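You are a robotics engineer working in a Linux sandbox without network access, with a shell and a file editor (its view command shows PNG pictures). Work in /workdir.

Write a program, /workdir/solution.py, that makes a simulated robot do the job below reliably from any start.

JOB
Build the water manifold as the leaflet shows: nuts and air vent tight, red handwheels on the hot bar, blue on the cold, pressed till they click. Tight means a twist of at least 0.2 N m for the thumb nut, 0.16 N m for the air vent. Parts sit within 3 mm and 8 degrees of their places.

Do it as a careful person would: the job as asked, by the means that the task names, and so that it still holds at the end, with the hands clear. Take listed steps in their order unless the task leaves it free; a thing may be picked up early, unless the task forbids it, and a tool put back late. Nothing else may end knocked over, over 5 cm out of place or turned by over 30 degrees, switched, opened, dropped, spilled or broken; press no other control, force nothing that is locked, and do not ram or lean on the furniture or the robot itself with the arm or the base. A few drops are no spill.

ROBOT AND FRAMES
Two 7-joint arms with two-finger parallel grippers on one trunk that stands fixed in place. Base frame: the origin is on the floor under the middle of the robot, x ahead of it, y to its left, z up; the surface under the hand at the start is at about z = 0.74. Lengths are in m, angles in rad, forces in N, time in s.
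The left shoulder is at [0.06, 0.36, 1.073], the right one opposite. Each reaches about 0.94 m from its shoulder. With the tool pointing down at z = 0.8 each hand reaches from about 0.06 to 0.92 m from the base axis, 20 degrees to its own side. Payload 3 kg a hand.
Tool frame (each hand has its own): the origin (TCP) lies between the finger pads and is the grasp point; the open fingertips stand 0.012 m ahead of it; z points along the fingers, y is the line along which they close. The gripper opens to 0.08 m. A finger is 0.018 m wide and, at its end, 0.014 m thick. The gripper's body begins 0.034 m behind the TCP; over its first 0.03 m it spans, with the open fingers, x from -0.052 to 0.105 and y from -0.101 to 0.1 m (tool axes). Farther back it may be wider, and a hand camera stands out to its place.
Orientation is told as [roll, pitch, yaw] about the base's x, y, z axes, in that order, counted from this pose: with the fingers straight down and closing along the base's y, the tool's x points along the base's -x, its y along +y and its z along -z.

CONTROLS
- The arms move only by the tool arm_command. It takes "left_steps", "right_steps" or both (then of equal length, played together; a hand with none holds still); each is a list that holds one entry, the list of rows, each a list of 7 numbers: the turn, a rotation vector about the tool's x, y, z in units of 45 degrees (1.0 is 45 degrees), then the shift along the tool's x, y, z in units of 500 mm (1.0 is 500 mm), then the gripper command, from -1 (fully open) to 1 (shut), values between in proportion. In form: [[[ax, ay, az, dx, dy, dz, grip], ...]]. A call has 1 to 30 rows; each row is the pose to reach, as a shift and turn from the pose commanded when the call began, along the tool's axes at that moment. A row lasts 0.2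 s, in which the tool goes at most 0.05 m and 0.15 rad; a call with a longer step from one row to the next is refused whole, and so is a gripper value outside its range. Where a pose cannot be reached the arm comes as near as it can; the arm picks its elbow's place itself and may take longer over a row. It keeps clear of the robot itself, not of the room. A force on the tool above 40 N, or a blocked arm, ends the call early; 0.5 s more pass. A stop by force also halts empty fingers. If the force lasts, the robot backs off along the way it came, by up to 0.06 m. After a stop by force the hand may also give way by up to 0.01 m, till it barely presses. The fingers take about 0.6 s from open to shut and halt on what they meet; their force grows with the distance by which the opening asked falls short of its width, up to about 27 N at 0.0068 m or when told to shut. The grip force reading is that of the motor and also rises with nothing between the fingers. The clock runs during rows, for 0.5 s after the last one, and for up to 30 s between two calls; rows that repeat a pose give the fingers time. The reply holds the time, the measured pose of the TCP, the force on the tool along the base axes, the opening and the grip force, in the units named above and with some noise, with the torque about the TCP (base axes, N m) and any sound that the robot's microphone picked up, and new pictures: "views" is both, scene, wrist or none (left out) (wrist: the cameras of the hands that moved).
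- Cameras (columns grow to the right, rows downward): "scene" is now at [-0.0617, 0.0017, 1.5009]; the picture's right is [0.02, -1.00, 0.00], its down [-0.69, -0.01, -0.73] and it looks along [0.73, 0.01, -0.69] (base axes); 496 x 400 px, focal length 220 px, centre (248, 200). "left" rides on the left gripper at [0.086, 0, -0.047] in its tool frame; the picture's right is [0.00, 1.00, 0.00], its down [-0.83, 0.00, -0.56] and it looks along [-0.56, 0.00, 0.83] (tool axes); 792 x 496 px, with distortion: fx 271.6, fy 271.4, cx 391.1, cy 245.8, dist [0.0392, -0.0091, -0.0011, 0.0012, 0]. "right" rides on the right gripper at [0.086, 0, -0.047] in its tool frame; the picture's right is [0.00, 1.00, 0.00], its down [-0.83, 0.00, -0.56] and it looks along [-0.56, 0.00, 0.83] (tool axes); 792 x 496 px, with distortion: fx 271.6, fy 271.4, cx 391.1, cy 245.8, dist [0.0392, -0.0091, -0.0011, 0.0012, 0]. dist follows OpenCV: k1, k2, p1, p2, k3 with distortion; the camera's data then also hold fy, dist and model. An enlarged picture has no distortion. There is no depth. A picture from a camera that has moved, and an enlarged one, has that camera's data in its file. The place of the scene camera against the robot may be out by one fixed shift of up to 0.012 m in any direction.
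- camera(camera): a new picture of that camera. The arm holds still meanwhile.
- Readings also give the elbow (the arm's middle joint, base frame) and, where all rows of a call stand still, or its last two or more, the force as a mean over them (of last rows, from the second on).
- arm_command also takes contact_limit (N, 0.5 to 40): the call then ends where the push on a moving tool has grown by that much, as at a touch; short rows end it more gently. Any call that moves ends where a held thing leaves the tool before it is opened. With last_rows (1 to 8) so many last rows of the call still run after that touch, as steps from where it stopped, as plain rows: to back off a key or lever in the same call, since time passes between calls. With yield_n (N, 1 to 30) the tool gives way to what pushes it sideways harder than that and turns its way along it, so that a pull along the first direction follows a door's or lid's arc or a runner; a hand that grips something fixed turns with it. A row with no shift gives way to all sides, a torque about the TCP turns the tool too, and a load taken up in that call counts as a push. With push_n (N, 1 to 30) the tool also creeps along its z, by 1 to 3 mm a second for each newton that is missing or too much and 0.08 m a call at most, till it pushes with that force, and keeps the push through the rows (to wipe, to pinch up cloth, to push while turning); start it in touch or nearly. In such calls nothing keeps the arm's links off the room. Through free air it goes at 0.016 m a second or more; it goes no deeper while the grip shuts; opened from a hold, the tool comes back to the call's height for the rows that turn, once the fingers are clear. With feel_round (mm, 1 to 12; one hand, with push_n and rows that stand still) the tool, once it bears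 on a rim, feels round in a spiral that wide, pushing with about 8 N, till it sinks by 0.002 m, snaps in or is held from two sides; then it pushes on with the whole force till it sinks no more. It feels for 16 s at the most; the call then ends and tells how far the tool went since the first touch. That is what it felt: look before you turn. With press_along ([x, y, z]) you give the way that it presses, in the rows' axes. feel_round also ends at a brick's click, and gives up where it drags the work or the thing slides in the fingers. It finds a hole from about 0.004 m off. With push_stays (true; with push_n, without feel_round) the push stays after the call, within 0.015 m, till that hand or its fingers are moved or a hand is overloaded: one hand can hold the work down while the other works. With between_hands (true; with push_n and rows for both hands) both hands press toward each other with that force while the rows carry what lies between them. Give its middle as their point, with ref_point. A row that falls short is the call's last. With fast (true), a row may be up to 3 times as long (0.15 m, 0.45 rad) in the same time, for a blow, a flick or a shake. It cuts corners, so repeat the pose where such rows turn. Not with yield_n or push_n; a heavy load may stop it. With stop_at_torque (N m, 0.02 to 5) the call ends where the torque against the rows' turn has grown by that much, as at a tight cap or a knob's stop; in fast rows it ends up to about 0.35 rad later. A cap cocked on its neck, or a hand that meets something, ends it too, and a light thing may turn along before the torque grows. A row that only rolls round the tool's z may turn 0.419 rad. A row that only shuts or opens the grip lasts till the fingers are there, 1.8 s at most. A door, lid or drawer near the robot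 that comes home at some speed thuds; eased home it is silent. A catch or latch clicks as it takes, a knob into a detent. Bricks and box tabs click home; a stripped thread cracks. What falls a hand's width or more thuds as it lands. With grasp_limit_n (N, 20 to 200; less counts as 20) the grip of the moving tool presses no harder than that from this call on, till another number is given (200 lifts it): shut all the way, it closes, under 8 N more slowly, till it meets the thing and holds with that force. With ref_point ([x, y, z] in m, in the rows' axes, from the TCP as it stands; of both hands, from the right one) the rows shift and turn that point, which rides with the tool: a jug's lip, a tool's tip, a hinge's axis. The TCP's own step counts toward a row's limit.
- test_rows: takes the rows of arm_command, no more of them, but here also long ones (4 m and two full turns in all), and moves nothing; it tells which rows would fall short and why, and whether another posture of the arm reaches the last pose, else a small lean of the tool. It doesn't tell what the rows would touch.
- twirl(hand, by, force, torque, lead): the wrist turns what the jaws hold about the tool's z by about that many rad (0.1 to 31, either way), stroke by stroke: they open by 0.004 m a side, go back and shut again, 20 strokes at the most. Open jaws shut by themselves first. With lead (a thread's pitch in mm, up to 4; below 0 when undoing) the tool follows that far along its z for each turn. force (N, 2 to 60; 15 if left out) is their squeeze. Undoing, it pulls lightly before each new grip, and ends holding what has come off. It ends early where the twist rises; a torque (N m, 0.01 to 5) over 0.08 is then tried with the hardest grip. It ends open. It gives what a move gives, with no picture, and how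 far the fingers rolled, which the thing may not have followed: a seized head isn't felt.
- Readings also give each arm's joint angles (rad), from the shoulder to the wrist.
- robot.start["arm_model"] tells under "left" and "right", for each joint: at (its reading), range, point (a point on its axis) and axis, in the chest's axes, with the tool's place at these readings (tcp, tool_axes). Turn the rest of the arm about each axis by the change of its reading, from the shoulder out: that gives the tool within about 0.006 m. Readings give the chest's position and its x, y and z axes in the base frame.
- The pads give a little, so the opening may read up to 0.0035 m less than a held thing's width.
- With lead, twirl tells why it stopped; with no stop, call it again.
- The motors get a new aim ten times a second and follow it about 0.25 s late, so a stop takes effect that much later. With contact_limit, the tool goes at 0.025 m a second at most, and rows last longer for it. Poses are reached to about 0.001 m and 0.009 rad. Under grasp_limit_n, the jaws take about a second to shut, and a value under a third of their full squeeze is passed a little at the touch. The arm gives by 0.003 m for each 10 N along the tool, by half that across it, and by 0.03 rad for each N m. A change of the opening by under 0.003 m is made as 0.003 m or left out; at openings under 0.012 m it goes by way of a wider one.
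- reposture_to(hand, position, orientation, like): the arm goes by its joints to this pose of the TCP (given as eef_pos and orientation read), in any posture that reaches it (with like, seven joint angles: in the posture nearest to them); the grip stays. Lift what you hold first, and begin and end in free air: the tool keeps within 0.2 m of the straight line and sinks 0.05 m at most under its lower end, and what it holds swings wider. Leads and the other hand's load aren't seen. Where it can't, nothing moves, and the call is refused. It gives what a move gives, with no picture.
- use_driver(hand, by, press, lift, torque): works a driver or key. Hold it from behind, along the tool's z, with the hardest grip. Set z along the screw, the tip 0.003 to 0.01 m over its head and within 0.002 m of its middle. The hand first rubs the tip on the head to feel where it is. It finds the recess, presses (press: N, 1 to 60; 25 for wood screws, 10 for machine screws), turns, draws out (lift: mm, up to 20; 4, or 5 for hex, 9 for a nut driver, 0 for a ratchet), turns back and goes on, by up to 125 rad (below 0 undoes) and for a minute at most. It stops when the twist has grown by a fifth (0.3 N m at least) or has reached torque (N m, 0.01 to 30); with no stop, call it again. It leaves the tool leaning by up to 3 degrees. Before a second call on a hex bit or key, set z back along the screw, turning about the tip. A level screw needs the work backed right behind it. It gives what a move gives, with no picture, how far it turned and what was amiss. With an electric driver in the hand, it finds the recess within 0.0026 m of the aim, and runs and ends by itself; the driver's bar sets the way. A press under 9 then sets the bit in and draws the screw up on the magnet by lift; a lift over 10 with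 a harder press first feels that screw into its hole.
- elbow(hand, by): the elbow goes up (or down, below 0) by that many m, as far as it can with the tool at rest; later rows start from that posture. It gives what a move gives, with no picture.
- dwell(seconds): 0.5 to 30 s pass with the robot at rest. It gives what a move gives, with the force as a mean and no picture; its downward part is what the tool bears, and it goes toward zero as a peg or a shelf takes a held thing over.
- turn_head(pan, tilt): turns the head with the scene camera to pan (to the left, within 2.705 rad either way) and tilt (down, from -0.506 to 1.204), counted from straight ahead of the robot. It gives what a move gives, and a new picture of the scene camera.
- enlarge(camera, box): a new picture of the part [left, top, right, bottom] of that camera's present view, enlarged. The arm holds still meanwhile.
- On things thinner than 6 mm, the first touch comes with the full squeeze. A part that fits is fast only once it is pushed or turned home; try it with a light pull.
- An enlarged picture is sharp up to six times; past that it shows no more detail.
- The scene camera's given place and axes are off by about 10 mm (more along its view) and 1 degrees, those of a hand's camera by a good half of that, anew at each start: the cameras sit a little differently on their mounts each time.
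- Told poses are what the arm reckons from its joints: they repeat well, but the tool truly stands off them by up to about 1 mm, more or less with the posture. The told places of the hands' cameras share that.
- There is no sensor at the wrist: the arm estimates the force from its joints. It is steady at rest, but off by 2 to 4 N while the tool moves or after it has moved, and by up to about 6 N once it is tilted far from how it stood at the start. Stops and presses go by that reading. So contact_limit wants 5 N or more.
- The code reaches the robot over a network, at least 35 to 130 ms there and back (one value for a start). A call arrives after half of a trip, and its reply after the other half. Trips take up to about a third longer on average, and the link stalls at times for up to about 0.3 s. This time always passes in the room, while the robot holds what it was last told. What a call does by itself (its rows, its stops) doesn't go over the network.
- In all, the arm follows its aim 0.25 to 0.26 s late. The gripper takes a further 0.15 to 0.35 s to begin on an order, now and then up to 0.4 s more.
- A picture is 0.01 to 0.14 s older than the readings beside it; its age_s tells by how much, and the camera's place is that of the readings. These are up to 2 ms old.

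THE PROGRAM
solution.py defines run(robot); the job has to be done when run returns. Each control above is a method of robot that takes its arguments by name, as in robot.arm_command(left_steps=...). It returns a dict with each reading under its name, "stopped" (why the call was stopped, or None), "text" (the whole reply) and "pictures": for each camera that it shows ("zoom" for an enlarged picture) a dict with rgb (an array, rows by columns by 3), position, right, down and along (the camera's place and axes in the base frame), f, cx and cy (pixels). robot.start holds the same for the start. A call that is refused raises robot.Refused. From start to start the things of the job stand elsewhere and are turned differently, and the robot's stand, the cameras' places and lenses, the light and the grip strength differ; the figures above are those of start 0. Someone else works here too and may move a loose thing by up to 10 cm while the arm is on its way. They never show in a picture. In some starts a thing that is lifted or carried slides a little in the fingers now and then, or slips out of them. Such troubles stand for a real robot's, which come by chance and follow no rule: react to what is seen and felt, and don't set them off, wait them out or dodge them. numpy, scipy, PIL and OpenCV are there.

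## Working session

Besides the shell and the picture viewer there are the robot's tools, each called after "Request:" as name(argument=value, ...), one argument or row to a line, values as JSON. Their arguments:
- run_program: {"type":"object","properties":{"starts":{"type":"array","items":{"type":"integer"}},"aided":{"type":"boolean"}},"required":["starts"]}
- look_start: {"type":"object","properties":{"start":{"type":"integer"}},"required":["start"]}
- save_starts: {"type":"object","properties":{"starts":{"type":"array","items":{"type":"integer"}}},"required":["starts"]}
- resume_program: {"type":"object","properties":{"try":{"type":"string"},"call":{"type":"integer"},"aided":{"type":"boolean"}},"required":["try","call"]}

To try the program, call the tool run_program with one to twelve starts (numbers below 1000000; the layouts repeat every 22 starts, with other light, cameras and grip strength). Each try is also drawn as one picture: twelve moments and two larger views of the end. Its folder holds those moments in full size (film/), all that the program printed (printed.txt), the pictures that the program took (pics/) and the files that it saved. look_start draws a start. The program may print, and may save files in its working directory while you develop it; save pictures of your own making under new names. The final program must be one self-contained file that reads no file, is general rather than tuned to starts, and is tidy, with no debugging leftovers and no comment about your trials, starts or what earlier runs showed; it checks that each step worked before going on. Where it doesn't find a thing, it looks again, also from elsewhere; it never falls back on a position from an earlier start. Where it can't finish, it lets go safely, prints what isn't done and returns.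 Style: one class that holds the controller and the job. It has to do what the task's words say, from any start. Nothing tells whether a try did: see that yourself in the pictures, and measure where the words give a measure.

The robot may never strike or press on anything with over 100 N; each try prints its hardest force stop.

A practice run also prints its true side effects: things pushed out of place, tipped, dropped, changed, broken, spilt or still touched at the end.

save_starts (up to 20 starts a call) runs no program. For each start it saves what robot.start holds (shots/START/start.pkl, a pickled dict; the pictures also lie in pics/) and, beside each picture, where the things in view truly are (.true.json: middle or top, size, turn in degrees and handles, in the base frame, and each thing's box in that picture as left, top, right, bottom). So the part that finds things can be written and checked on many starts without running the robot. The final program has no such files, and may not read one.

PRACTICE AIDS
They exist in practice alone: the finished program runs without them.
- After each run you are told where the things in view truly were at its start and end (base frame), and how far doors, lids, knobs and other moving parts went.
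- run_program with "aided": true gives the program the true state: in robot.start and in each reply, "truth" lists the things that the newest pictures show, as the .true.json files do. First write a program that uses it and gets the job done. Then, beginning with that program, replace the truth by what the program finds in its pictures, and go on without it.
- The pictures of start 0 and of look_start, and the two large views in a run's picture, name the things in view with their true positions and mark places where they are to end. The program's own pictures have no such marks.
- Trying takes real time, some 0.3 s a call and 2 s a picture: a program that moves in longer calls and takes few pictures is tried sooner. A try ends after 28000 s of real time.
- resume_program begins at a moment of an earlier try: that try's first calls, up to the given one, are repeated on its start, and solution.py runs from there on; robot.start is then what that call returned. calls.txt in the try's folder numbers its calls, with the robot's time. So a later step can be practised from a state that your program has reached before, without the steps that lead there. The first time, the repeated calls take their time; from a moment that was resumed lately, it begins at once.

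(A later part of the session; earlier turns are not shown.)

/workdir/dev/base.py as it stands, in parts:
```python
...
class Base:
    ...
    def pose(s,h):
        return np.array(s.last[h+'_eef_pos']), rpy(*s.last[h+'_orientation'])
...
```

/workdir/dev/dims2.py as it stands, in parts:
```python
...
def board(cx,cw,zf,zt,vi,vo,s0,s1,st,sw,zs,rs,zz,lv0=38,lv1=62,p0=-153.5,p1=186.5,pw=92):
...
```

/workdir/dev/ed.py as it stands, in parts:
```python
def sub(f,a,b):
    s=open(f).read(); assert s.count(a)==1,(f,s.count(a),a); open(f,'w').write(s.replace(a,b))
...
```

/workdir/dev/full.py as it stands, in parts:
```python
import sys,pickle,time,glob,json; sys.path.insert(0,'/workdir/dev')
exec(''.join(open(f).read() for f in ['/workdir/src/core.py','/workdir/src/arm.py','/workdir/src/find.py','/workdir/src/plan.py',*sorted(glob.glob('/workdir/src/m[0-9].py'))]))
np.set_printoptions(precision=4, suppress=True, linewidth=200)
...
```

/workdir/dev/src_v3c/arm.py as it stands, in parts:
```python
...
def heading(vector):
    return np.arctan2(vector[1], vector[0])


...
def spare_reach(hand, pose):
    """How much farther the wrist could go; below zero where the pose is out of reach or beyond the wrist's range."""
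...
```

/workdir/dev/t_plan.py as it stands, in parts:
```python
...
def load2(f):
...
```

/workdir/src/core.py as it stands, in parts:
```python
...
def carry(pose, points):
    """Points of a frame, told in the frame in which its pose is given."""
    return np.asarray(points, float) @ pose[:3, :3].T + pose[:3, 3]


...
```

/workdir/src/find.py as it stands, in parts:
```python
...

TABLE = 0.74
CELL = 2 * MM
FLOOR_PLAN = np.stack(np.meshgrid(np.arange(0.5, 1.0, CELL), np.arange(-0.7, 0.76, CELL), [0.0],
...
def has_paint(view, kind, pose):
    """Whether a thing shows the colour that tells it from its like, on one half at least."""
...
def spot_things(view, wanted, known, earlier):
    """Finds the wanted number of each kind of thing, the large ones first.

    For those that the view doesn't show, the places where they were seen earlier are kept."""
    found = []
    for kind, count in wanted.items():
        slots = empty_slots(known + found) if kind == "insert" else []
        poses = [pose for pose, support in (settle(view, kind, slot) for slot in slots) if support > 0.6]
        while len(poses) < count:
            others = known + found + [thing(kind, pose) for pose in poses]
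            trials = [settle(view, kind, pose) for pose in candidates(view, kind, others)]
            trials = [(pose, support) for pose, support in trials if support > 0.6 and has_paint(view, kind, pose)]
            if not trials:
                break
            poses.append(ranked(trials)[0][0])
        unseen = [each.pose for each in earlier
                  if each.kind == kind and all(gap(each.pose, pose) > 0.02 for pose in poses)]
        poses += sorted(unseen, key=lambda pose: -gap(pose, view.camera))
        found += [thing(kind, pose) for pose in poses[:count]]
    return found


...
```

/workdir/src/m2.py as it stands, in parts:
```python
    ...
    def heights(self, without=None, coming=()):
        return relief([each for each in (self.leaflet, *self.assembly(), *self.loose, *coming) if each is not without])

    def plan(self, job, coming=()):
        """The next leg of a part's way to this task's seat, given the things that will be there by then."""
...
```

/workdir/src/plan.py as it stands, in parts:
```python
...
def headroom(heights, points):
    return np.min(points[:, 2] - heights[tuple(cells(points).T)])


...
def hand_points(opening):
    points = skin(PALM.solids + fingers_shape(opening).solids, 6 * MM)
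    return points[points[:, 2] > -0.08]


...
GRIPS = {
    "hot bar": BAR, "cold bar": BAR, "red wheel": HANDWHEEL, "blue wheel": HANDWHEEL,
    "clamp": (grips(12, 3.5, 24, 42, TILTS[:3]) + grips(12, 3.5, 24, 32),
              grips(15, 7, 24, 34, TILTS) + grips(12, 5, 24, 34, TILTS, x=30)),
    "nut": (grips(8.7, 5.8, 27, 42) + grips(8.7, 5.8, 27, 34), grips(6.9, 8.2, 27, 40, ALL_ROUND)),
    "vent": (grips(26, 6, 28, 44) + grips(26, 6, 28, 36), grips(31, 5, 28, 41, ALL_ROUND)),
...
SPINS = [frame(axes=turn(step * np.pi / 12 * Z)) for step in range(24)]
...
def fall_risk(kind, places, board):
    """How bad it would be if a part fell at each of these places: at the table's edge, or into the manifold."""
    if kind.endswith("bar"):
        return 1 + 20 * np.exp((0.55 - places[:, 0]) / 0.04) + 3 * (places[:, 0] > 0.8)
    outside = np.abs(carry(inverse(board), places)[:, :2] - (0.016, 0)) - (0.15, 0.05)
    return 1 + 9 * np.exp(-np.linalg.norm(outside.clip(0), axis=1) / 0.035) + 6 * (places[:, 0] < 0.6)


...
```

View /workdir/v/a.png

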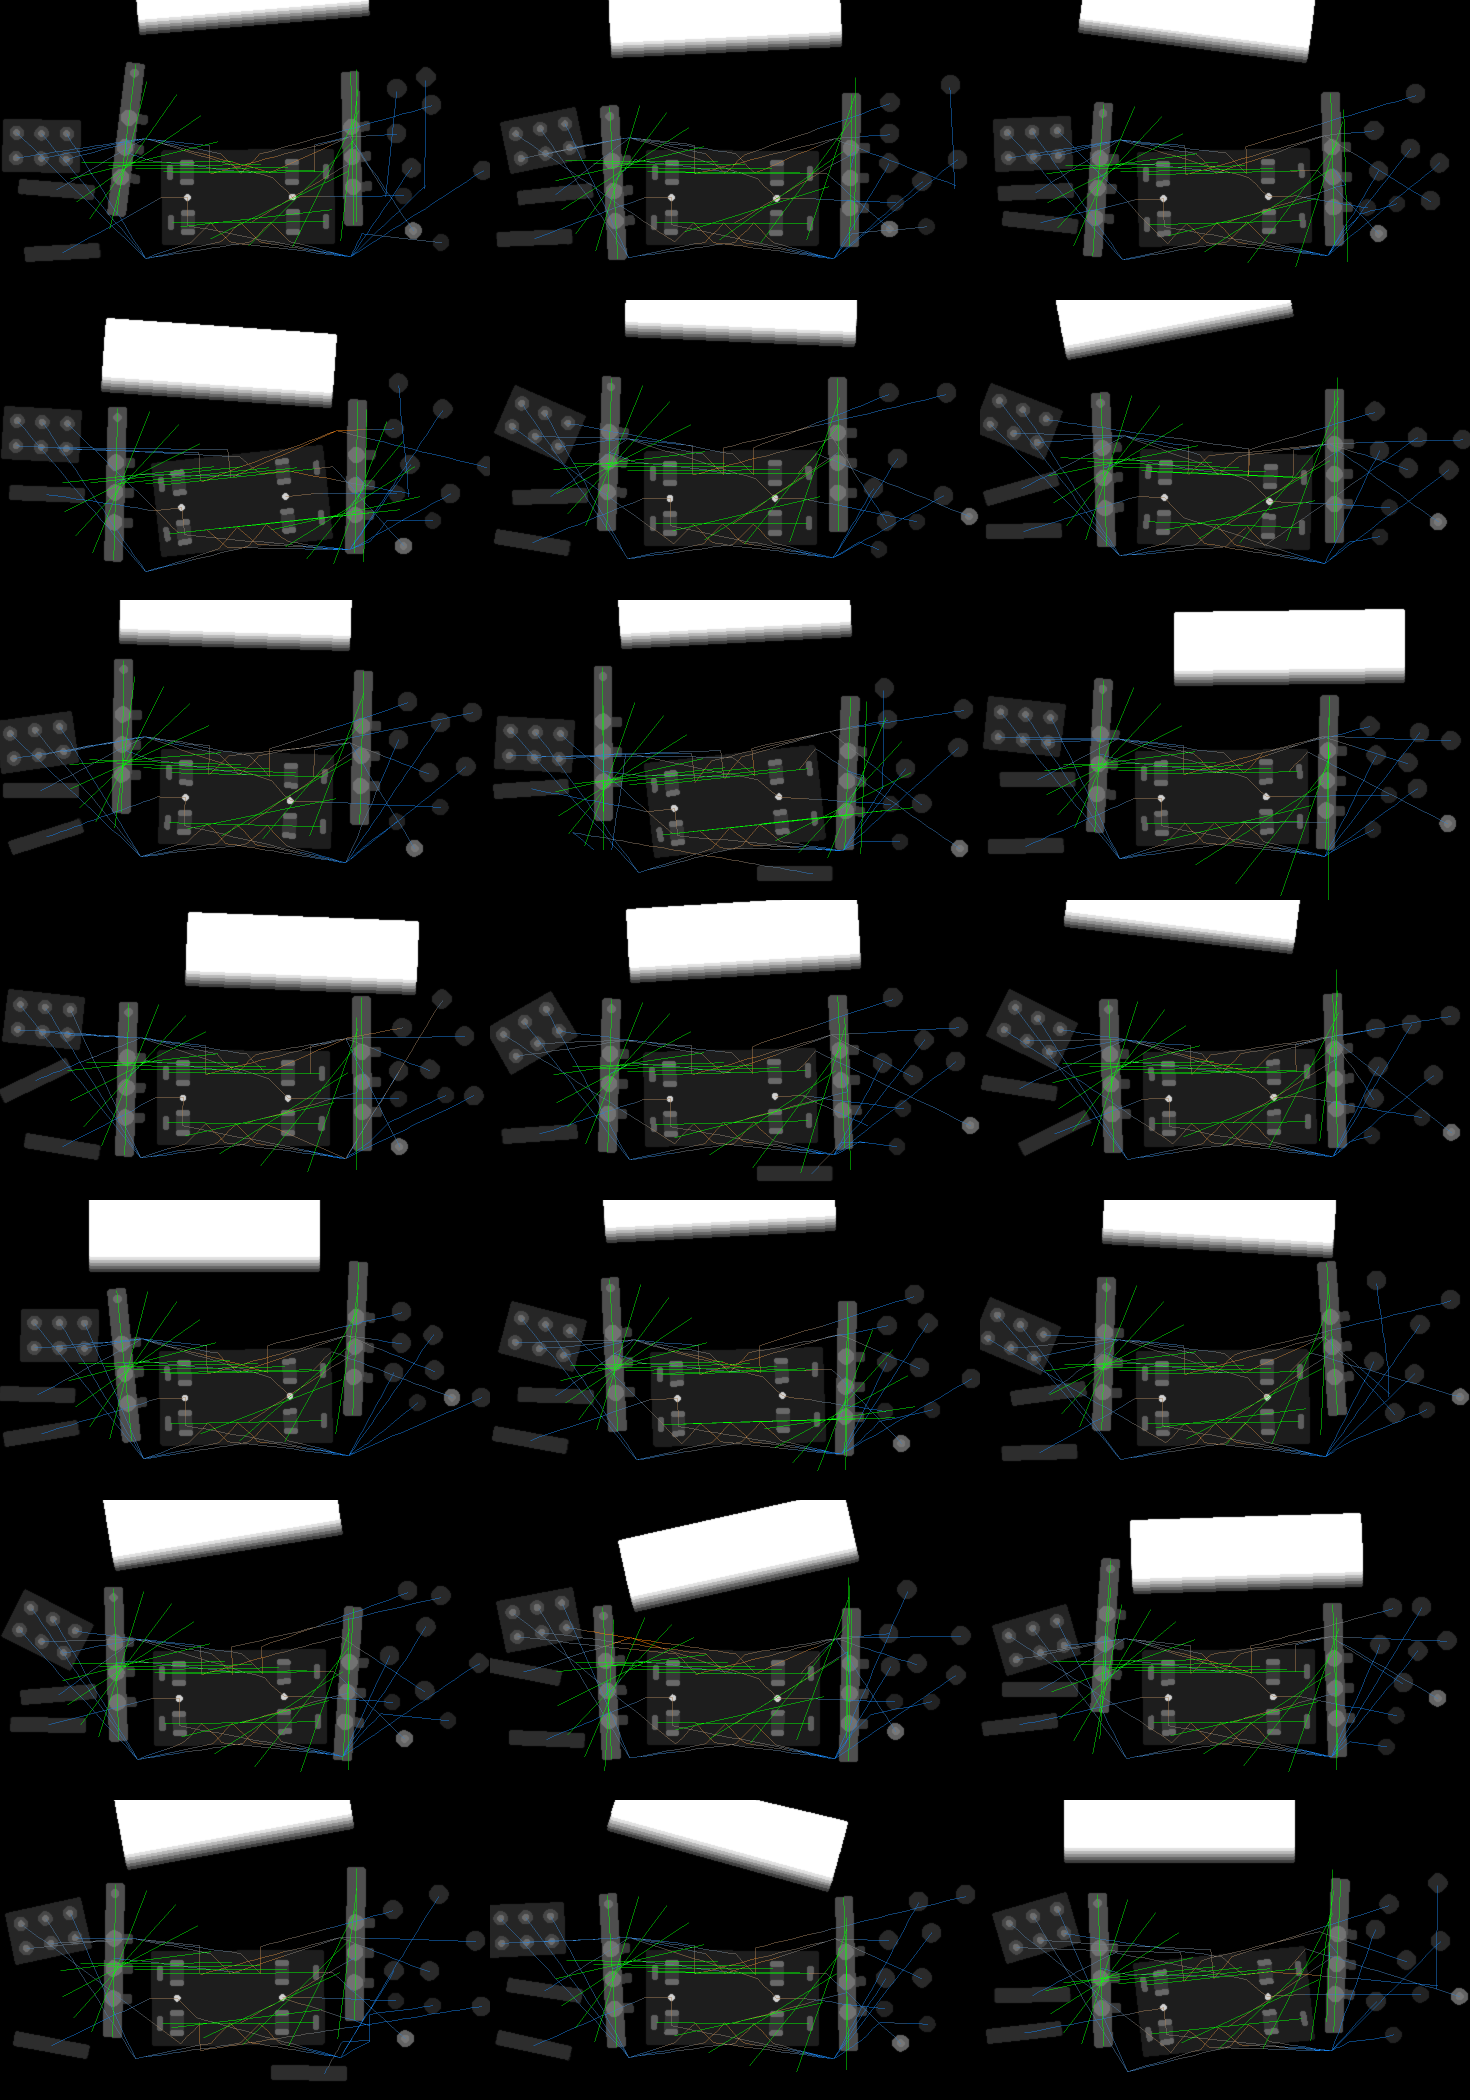

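```bash
cd /workdir; cat > /tmp/e.py <<'E'
exec(open('dev/ed.py').read())
sub('src/plan.py','''        return 1 + 20 * np.exp((0.55 - places[:, 0]) / 0.04) + 3 * (places[:, 0] > 0.8)
''','''        return (1 + 20 * np.exp((FRONT - places[:, 0]) / 0.04)) * np.exp((places[:, 2] - TABLE) / 0.03)
''')
sub('src/plan.py','at the table\'s edge, or into the manifold."""','at the edge, from high up, into the manifold."""')
sub('src/find.py','TABLE = 0.74\n','TABLE, FRONT = 0.74, 0.55  # the height of the table\'s top and the place of its near edge\n')
sub('src/find.py','''            trials = [(pose, support) for pose, support in trials if support > 0.6 and has_paint(view, kind, pose)]
''','''            trials = [(pose, support) for pose, support in trials
                      if support > 0.6 and has_paint(view, kind, pose) and pose[0, 3] > FRONT + 0.015]
''')
E
python3 /tmp/e.py; export OMP_NUM_THREADS=1; grep -h spotted runs/025_start1{03,07,10}/log.txt runs/030_start8/log.txt | grep -o "('clamp', 0.5[0-9]*, [-0-9.]*)" | sort | uniq -c | head; cat > /tmp/q.py <<'E'
exec(open('/workdir/dev/t_plan.py').read().split("if __name__")[0])
b=load2(sorted(glob.glob('runs/025_start103/state*right_clamp*'))[0]); print(b.board[:3,3],heading(b.board[:3,0]),b.leaflet.pose[:3,3],[t.pose[:3,3] for t in b.loose if t.kind=='clamp'])
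job=TASKS[3]; H=b.heights()
for g in GRIPS['clamp'][0]:
  for h in SIDE:
    for sp in SPINS[::12]:
        t=b.board@job.seat@sp@g.pose; print(h,round(spare_reach(h,t),3),round(headroom(H,carry(t,hand_points(g.opening))),3),end=' | ')
  print()
E
python3 /tmp/q.py; grep "plan right clamp" runs/025_start103/log.txt
```

```text
      6 ('clamp', 0.552, -0.07)
      2 ('clamp', 0.553, -0.079)
[0.6951 0.0721 0.74  ] -1.4639227868552165 [0.9144 0.1054 0.74  ] [array([0.7106, 0.4457, 0.74  ])]
left 0.041 0.013 | left 0.041 0.013 | right 0.072 0.013 | right 0.072 0.013 | 
left 0.064 0.014 | left 0.016 0.014 | right 0.099 0.014 | right 0.043 0.014 | 
left 0.084 0.015 | left -0.011 0.015 | right 0.123 0.015 | right 0.011 0.015 | 
left 0.041 0.013 | left 0.041 0.013 | right 0.072 0.013 | right 0.072 0.013 | 
[140] > plan right clamp left grip 0 [0.7104 0.446  0.74  ] (0.0, 1.39) (0.0, 0.65) cost 1.4 LAST
```

```bash
cd /workdir && ls && ls src dev && wc -l src/*.py && cat mk.py
```

```text
dev
ls_starts.py
mk.py
pics
runs
shots
solution.py
src
start0
v
dev:
base.py
cal.pkl
cal.py
d_all.py
d_bars.py
d_drop.py
d_inj_bars.py
d_inject.py
d_ins.py
d_nut.py
d_survey.py
d_tq.py
dims.py
dims2.py
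ed.py
fing.py
full.py
js.py
lg.sh
lib.py
ortho.py
sheet.py
sol_v2.py
src_v1
src_v2
src_v3a
src_v3b
src_v3c
sum.sh
t_cal.py
t_fall.py
t_find.py
t_fit.py
t_label.py
t_plan.py
t_rec.py
t_show.py
t_stray.py
t_top.py
t_x.py
top.py

src:
arm.py
core.py
debug.py
find.py
m1.py
m2.py
m3.py
m4.py
plan.py
  101 src/arm.py
  347 src/core.py
   79 src/debug.py
  319 src/find.py
  197 src/m1.py
  120 src/m2.py
  124 src/m3.py
  215 src/m4.py
  236 src/plan.py
 1738 total
"""python3 mk.py final | python3 mk.py dev DRIVER.py [STATE.pkl]"""
import sys, glob, base64
text = ''.join(open(f).read() for f in ['src/core.py', 'src/arm.py', 'src/find.py', 'src/plan.py', *sorted(glob.glob('src/m[0-9].py'))])
if sys.argv[1] != 'final':
    state = base64.b64encode(open(sys.argv[3], 'rb').read()) if len(sys.argv) > 3 else None
    text += f'\nSTATE = {state!r}\n' + open('src/debug.py').read() + open(sys.argv[2]).read()
compile(text, 'solution.py', 'exec')
open('solution.py', 'w').write(text)
```

```bash
cd /workdir && cat src/m1.py src/m2.py
```

```text
# ---------------------------------------------------------------- the job

TRAVEL = 0.90
ROWS_PER_CALL = 24
ATTEMPTS = 10

# The places over which a hand's camera looks down on the table.
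LOOKOUTS = [(0.75, 0.37), (0.75, -0.28), (0.72, 0.06), (0.68, 0.26), (0.68, -0.17), (0.8, 0.5), (0.8, -0.42)]
# How far over its seat a part meets what takes it, and how far over it rests once it has entered (mm).
ENTRY = {"hot bar": (18, 2), "cold bar": (18, 2), "clamp": (36, 2), "nut": (18, 10), "vent": (12, 8),
         "insert": (14, 12.5), "red wheel": (11, 6), "blue wheel": (11, 6)}
# The pitch (mm) of a part's thread, and the twist to tighten it with (N m).
THREADS = {"nut": (1.25, 0.3), "vent": (1.25, 0.26)}
# The height on a part of the face on which the fingertips press or feel (mm).
FACES = {"nut": 13.9, "vent": 40, "insert": 25.7, "red wheel": 17, "blue wheel": 17}


def task(name, kind, seat, host, host_height=0, angle=0.0):
    """A part's place on the board (mm), and the feature there that takes it."""
    return SimpleNamespace(name=name, kind=kind, seat=frame(np.multiply(seat, MM), turn(angle * Z)), host=host,
                           host_pose=frame(np.array([*seat[:2], host_height]) * MM * (host != "board")))


STUDS = {"left": -105, "right": 105}
PORTS = [(bar, colour, place, x, y) for bar, colour, y in (("hot", "red", 50), ("cold", "blue", -50))
         for place, x in (("left", -60), ("middle", 0), ("right", 60))]
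TASKS = [task("hot bar", "hot bar", (0, 50, 24), "board"), task("cold bar", "cold bar", (0, -50, 24), "board"),
         *(task(f"{side} clamp", "clamp", (x, 0, 48), "stud", angle=np.pi / 2) for side, x in STUDS.items()),
         *(task(f"{side} nut", "nut", (x, 0, 66), "stud") for side, x in STUDS.items()),
         task("air vent", "vent", (150, 50, 56), "nipple"),
         *(task(f"{place} {bar} insert", "insert", (x, y, 56), "port") for bar, _, place, x, y in PORTS),
         *(task(f"{place} {colour} handwheel", f"{colour} wheel", (x, y, 87.5), "insert", 56)
           for _, colour, place, x, y in PORTS)]


class ManifoldBuilder:
    """Drives the two arms and builds the manifold step by step."""

    def __init__(self, robot):
        self.robot = robot
        self.state = dict(robot.start)
        self.opening = {hand: min(robot.start[f"{hand}_width"], FULL_OPENING) for hand in SIDE}
        self.mount = {hand: MOUNT for hand in SIDE}
        self.level = {hand: 0.0 for hand in SIDE}
        self.pictures, self.white = {}, {}
        self.board = None
        self.leaflet = None
        self.loose = []
        self.done = []
        self.held = None
        self.entered = None
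        self.clicked = False
        self.last_place = None
        self.misses = []

    # ------------------------------------------------------------ moving

    def call(self, control, **arguments):
        try:
            reply = getattr(self.robot, control)(**arguments)
        except self.robot.Refused as refusal:
            raise RuntimeError(f"{control} was refused ({refusal})") from None
        self.state.update(reply)
        self.clicked |= "snap" in reply["text"]
        return reply

    def tool(self, hand):
        """A hand's pose, with heights set right by where that hand has found the table."""
        axes = Rotation.from_euler("xyz", self.state[f"{hand}_orientation"]).as_matrix() @ np.diag([-1, 1, -1])
        return frame(self.state[f"{hand}_eef_pos"] - self.level[hand] * Z, axes)

    def width(self, hand):
        return self.state[f"{hand}_width"]

    def play(self, paths, **options):
        """Runs the hands through equally long lists of poses; tells whether nothing stopped them."""
        starts = {hand: self.tool(hand) for hand in paths}
        for first in range(0, max(map(len, paths.values())), ROWS_PER_CALL):
            parts = {hand: poses[first:first + ROWS_PER_CALL] for hand, poses in paths.items()}
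            steps = {f"{hand}_steps": [[row(starts[hand], pose, self.opening[hand]) for pose in poses]]
                     for hand, poses in parts.items()}
            if self.call("arm_command", **steps, **options)["stopped"]:
                return False
            starts = {hand: poses[-1] for hand, poses in parts.items()}
        return True

    def move(self, hand, *stations, step=0.04, rest=1, **options):
        poses = [self.tool(hand)]
        for station in stations:
            poses += path(hand, poses[-1], station, row_count(hand, poses[-1], station, step))
        return self.play({hand: poses[1:] + poses[-1:] * rest}, **options)

    def move_both(self, targets, step=0.04, **options):
        count = max(row_count(hand, self.tool(hand), pose, step) for hand, pose in targets.items())
        return self.play({hand: path(hand, self.tool(hand), pose, count) + [pose]
                          for hand, pose in targets.items()}, **options)

    def go(self, hand, *stations, **options):
        """A move through free air."""
        if not self.move(hand, *stations, **options):
            raise RuntimeError(f"the {hand} hand was stopped on its way ({self.state['stopped']})")

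    def travel(self, hand, target, **options):
        """Goes to a pose over the top of everything on the table."""
        stations = [at_height(pose, TRAVEL) for pose in (self.tool(hand), target) if pose[2, 3] < TRAVEL - 0.005]
        self.go(hand, *stations, target, **options)

    def rise(self, hand):
        here = self.tool(hand)
        if here[2, 3] < TRAVEL - 0.005:
            self.go(hand, *(raised(here, height) for height in (0.007, 0.014, 0.021)),
                    at_height(here, max(TRAVEL, here[2, 3] + 0.021)))

    def line_up(self, hand, target):
        for _ in range(3):
            if gap(self.tool(hand), target) > 0.4 * MM:
                self.go(hand, target)
        if gap(self.tool(hand), target) > 2 * MM:
            raise RuntimeError(f"the {hand} hand does not reach its place")

    def set_jaws(self, hand, opening):
        self.opening[hand] = opening
        self.play({hand: [self.tool(hand)] * 3})

    def park(self, hand):
        here = self.tool(hand)
        if SIDE[hand] * here[1, 3] < 0.45 or here[2, 3] < 0.97:
            facing = np.clip(SIDE[hand] * attitude(hand, here)[1], 0.3, 3.2)
            self.travel(hand, frame((0.56, 0.5 * SIDE[hand], 1.0), tool_axes(SIDE[hand] * facing)))

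    def take_turn(self, hand):
        """Makes room for this hand."""
        self.park("left" if hand == "right" else "right")

    # ------------------------------------------------------------ seeing

    def look(self, hand, points=None):
        """A view from a hand's camera, enlarged to the given points."""
        if points is None:
            picture = self.pictures[hand] = self.call("camera", camera=hand)["pictures"][hand]
        else:
            whole = self.pictures[hand]
            size = whole["rgb"].shape[1::-1]
            lens = np.array([[whole["f"], 0, whole["cx"]], [0, whole["f"], whole["cy"]], [0, 0, 1]])
            pixels = project(SimpleNamespace(camera=self.tool(hand) @ self.mount[hand], lens=lens), points)
            low, high = pixels.min(0).clip(0, size), pixels.max(0).clip(0, size)
            half = np.multiply(size, np.clip(np.max((high - low + 16) / size), 1 / 6, 1) / 2)
            middle = np.clip((low + high) / 2, half, size - half)
            box = [int(round(value)) for value in (*middle - half, *middle + half)]
            picture = self.call("enlarge", camera=hand, box=box)["pictures"]["zoom"]
        axes = Rotation.from_matrix(np.c_[picture["right"], picture["down"], picture["along"]]).as_matrix()
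        tool = frame(self.tool(hand)[:3, 3], axes @ MOUNT[:3, :3].T)
        view = make_view(picture, tool @ self.mount[hand])
        view.hand, view.blockers = tool, [(fingers_shape(self.width(hand)), tool, 2 * MM)]
        if points is None:
            self.white[hand] = table_tint(view)
        view.white = self.white[hand]
        return view

    def sight_board(self, hand):
        for x, y in ((0.75, 0.06), (0.72, -0.06), (0.72, 0.2)):
            pose = viewpoint(np.array([x, y, TABLE]), 0.33, np.pi, 0.0, 0.45)
            self.travel(hand, within_reach(hand, pose))
            board = board_from_labels(self.look(hand))
            if board is not None:
                return board
        raise RuntimeError("the mounting board is not to be seen")

    def calibrate(self, hand):
        """Finds how a camera sits on its hand, by looking at the board's labels from all round."""
        self.take_turn(hand)
        for _ in range(3):
            board, views = self.sight_board(hand), []
            labels = carry(board, block((-100, 100), (-80, 80), (12, 13)) * MM)
            for facing, tilt, distance, slant in ((4.0, 0, 0.22, 0.35), (3.1, -0.3, 0.25, 0.7), (3.1, 0, 0.2, 0.2),
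                                                  (2.3, 0, 0.22, 0.35), (1.6, 0, 0.25, 0.3), (0.7, 0, 0.23, 0.2),
                                                  (0.0, 0.1, 0.2, 0.0), (0.0, 0.5, 0.3, 0.0), (-0.4, 0.5, 0.2, -0.1)):
                pose = viewpoint(board[:3, 3] + 0.012 * Z, distance, SIDE[hand] * facing, tilt, slant)
                self.travel(hand, within_reach(hand, at_height(pose, max(pose[2, 3], TRAVEL))), rest=2)
                views.append(self.look(hand, labels))
            mount, board, misfit = solve_mount(views, board)
            if misfit < 0.3:
                self.mount[hand] = mount
                self.level[hand] += board[2, 3] - TABLE
                self.board = at_height(board, TABLE)
                return
        raise RuntimeError(f"the {hand} camera could not be calibrated")

    def overview(self, x, y):
        """A view straight down on the part of the table round this place."""
        hand, middle = "left" if y > 0.1 else "right", np.array([x, y, TABLE])
        self.take_turn(hand)
        self.opening[hand] = FULL_OPENING
        self.travel(hand, within_reach(hand, viewpoint(middle, 0.37, 0.0, 0.4)))
        return self.look(hand, middle + oblong((-0.23, 0.23), (-0.3, 0.3), 0))

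    def close_up(self, hand, kind, pose, margin, facing, tilt, slant):
        """A near view of a thing, from slant off the vertical toward facing."""
        top = np.r_[middle_of(kind, pose)[:2], carry(pose, SHAPES[kind].corners)[:, 2].max()]
        spot = viewpoint(top, max(0.15, 0.7 * extent(kind)), facing, tilt, slant)
        self.take_turn(hand)
        self.opening[hand] = FULL_OPENING
        self.travel(hand, within_reach(hand, at_height(spot, max(spot[2, 3], TRAVEL))))
        return self.look(hand, surroundings(kind, pose, margin))

    def inspect(self, hand, kind, pose, tool):
        """Measures where a thing is, with the hand turned as in the given tool pose."""
        lean, facing = attitude(hand, tool)
        tilt = lean @ turn(facing * Z) @ -Y
        view = self.close_up(hand, kind, pose, 6 * MM, facing, tilt, 0.05 if kind in ROUND else 0.45)
        seen = self.confirm(view, kind, pose)
        if not has_paint(view, kind, seen):
            raise RuntimeError(f"the {kind} has moved")
        return seen

    @staticmethod
    def confirm(view, kind, pose, blockers=()):
        seen, support = settle(view, kind, pose, blockers=blockers)
        if support < 0.45 or wrong_way_up(view, kind, seen):
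            raise RuntimeError(f"the {kind} is not where it was")
        return at_height(seen, pose[2, 3])

    def assembly(self, board=None):
        """The board and the parts that are fitted so far."""
        board = self.board if board is None else board
        return [thing("board", board), *(thing(job.kind, board @ job.seat) for job in self.done)]

    def find_board(self):
        for x, y in ((0.72, self.board[1, 3]), (0.68, -0.03), (0.68, 0.15)):
            view = self.overview(x, y)
            trials = [settle(view, "board", pose, blockers=screens(self.assembly(pose)[1:]))
                      for pose in [self.board, *candidates(view, "board", [])]]
            pose, support = ranked(trials)[0]
            if support > 0.5:
                self.board = at_height(pose, TABLE)
                return
        raise RuntimeError("the mounting board is not to be seen")

    def find_leaflet(self):
        """Finds the leaflet's stand, which hands and loads must keep clear of."""
        trials = []
        for y in (0.04, -0.08, 0.14):
            self.take_turn("right")
            self.travel("right", within_reach("right", viewpoint(np.array([0.95, y, TABLE]), 0.4, 0.0, 0.9, -0.55)))
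            trials = ranked(trials + [leaflet_foot(self.look("right"))])
            if trials[0][1] > 0.8:
                break
        self.leaflet = thing("leaflet", trials[0][0])

    def survey(self, view):
        """Finds anew the things that stand on the table."""
        fallen = [each for each in self.loose if each.fallen]
        known = self.assembly() + fallen
        wanted = {kind: count - sum(each.kind == kind for each in known) for kind, count in STOCK.items()}
        self.loose = fallen + spot_things(view, wanted, known, [each for each in self.loose if not each.fallen])

    def missing(self, kind):
        return sum(each.kind == kind for each in self.assembly() + self.loose) < STOCK[kind]

    def failed_grips(self, pose):
        return [miss.grip for miss in self.misses if gap(miss.part.pose, pose) < 0.01]

    def hunt(self, view, job):
        """Looks for a part that has got away, in whatever way it has come to rest."""
        kind, known, trials = job.kind, self.assembly() + self.loose, []
        seat = raised(self.board @ job.seat, ENTRY[kind][1] * MM / 2)
        for guesses in strays(view, kind, known, seat)[:3]:
            place = middle_of(kind, guesses[0])
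            hand = "left" if place[1] > self.board[1, 3] else "right"
            outward = bearing(hand, place)
            views = [self.close_up(hand, kind, guesses[0], 0.035, outward + SIDE[hand] * facing, tilt, slant)
                     for facing, tilt, slant in ((0, 0.3, 0.0), (2.8, 0.0, 0.5))]
            pose, support = recognise(views, kind, guesses[:10], screens(known))
            trials.append((pose, support - 0.06 * len(self.failed_grips(pose))))
            if trials[-1][1] > 0.65:
                break
        pose, support = max(trials, key=lambda trial: trial[1], default=(None, 0))
        if support > 0.52:
            slots = [slot for slot in empty_slots(known) if gap(slot, pose) < 0.008 and kind == "insert"]
            self.loose.append(thing(kind, at_height(pose, slots[0][2, 3]) if slots else pose, fallen=True))

    def locate(self, job):
        """Looks over the table till all parts of a task's kind are accounted for."""
        places = [each.pose[:3, 3] for each in self.loose if each.kind == job.kind]
        lost = self.missing(job.kind) and self.last_place is not None
        y = self.last_place[1] if lost else np.mean(places, axis=0)[1] if places else 0
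        for index, lookout in enumerate(sorted(LOOKOUTS, key=lambda lookout: abs(lookout[1] - y))):
            view = self.overview(*lookout)
            if self.missing(job.kind) and (lost or index > 1):
                self.hunt(view, job)
            self.survey(view)
            if not self.missing(job.kind):
                return

    # ------------------------------------------------------------ planning

    def heights(self, without=None, coming=()):
        return relief([each for each in (self.leaflet, *self.assembly(), *self.loose, *coming) if each is not without])

    def plan(self, job, coming=()):
        """The next leg of a part's way to this task's seat, given the things that will be there by then."""
        parts = [each for each in self.loose if each.kind == job.kind]
        if not parts:
            raise RuntimeError(f"no {job.kind} is to be seen")
        parts.sort(key=lambda part: stretch(part.pose))
        for part in parts:
            part.failed_grips = self.failed_grips(part.pose)
        for group in ([part for part in parts if part.fallen], [part for part in parts if not part.fallen]):
            for stops, part in itertools.product(range(4 if job.kind in ROUND else 3), group):
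                now, later = self.heights(part), self.heights(part, coming)
                leg = first_leg(part, self.board @ job.seat, now, later, stops) if stops < 3 else scoop(part, now)
                if leg:
                    leg.last = not stops
                    return leg
        return None
```

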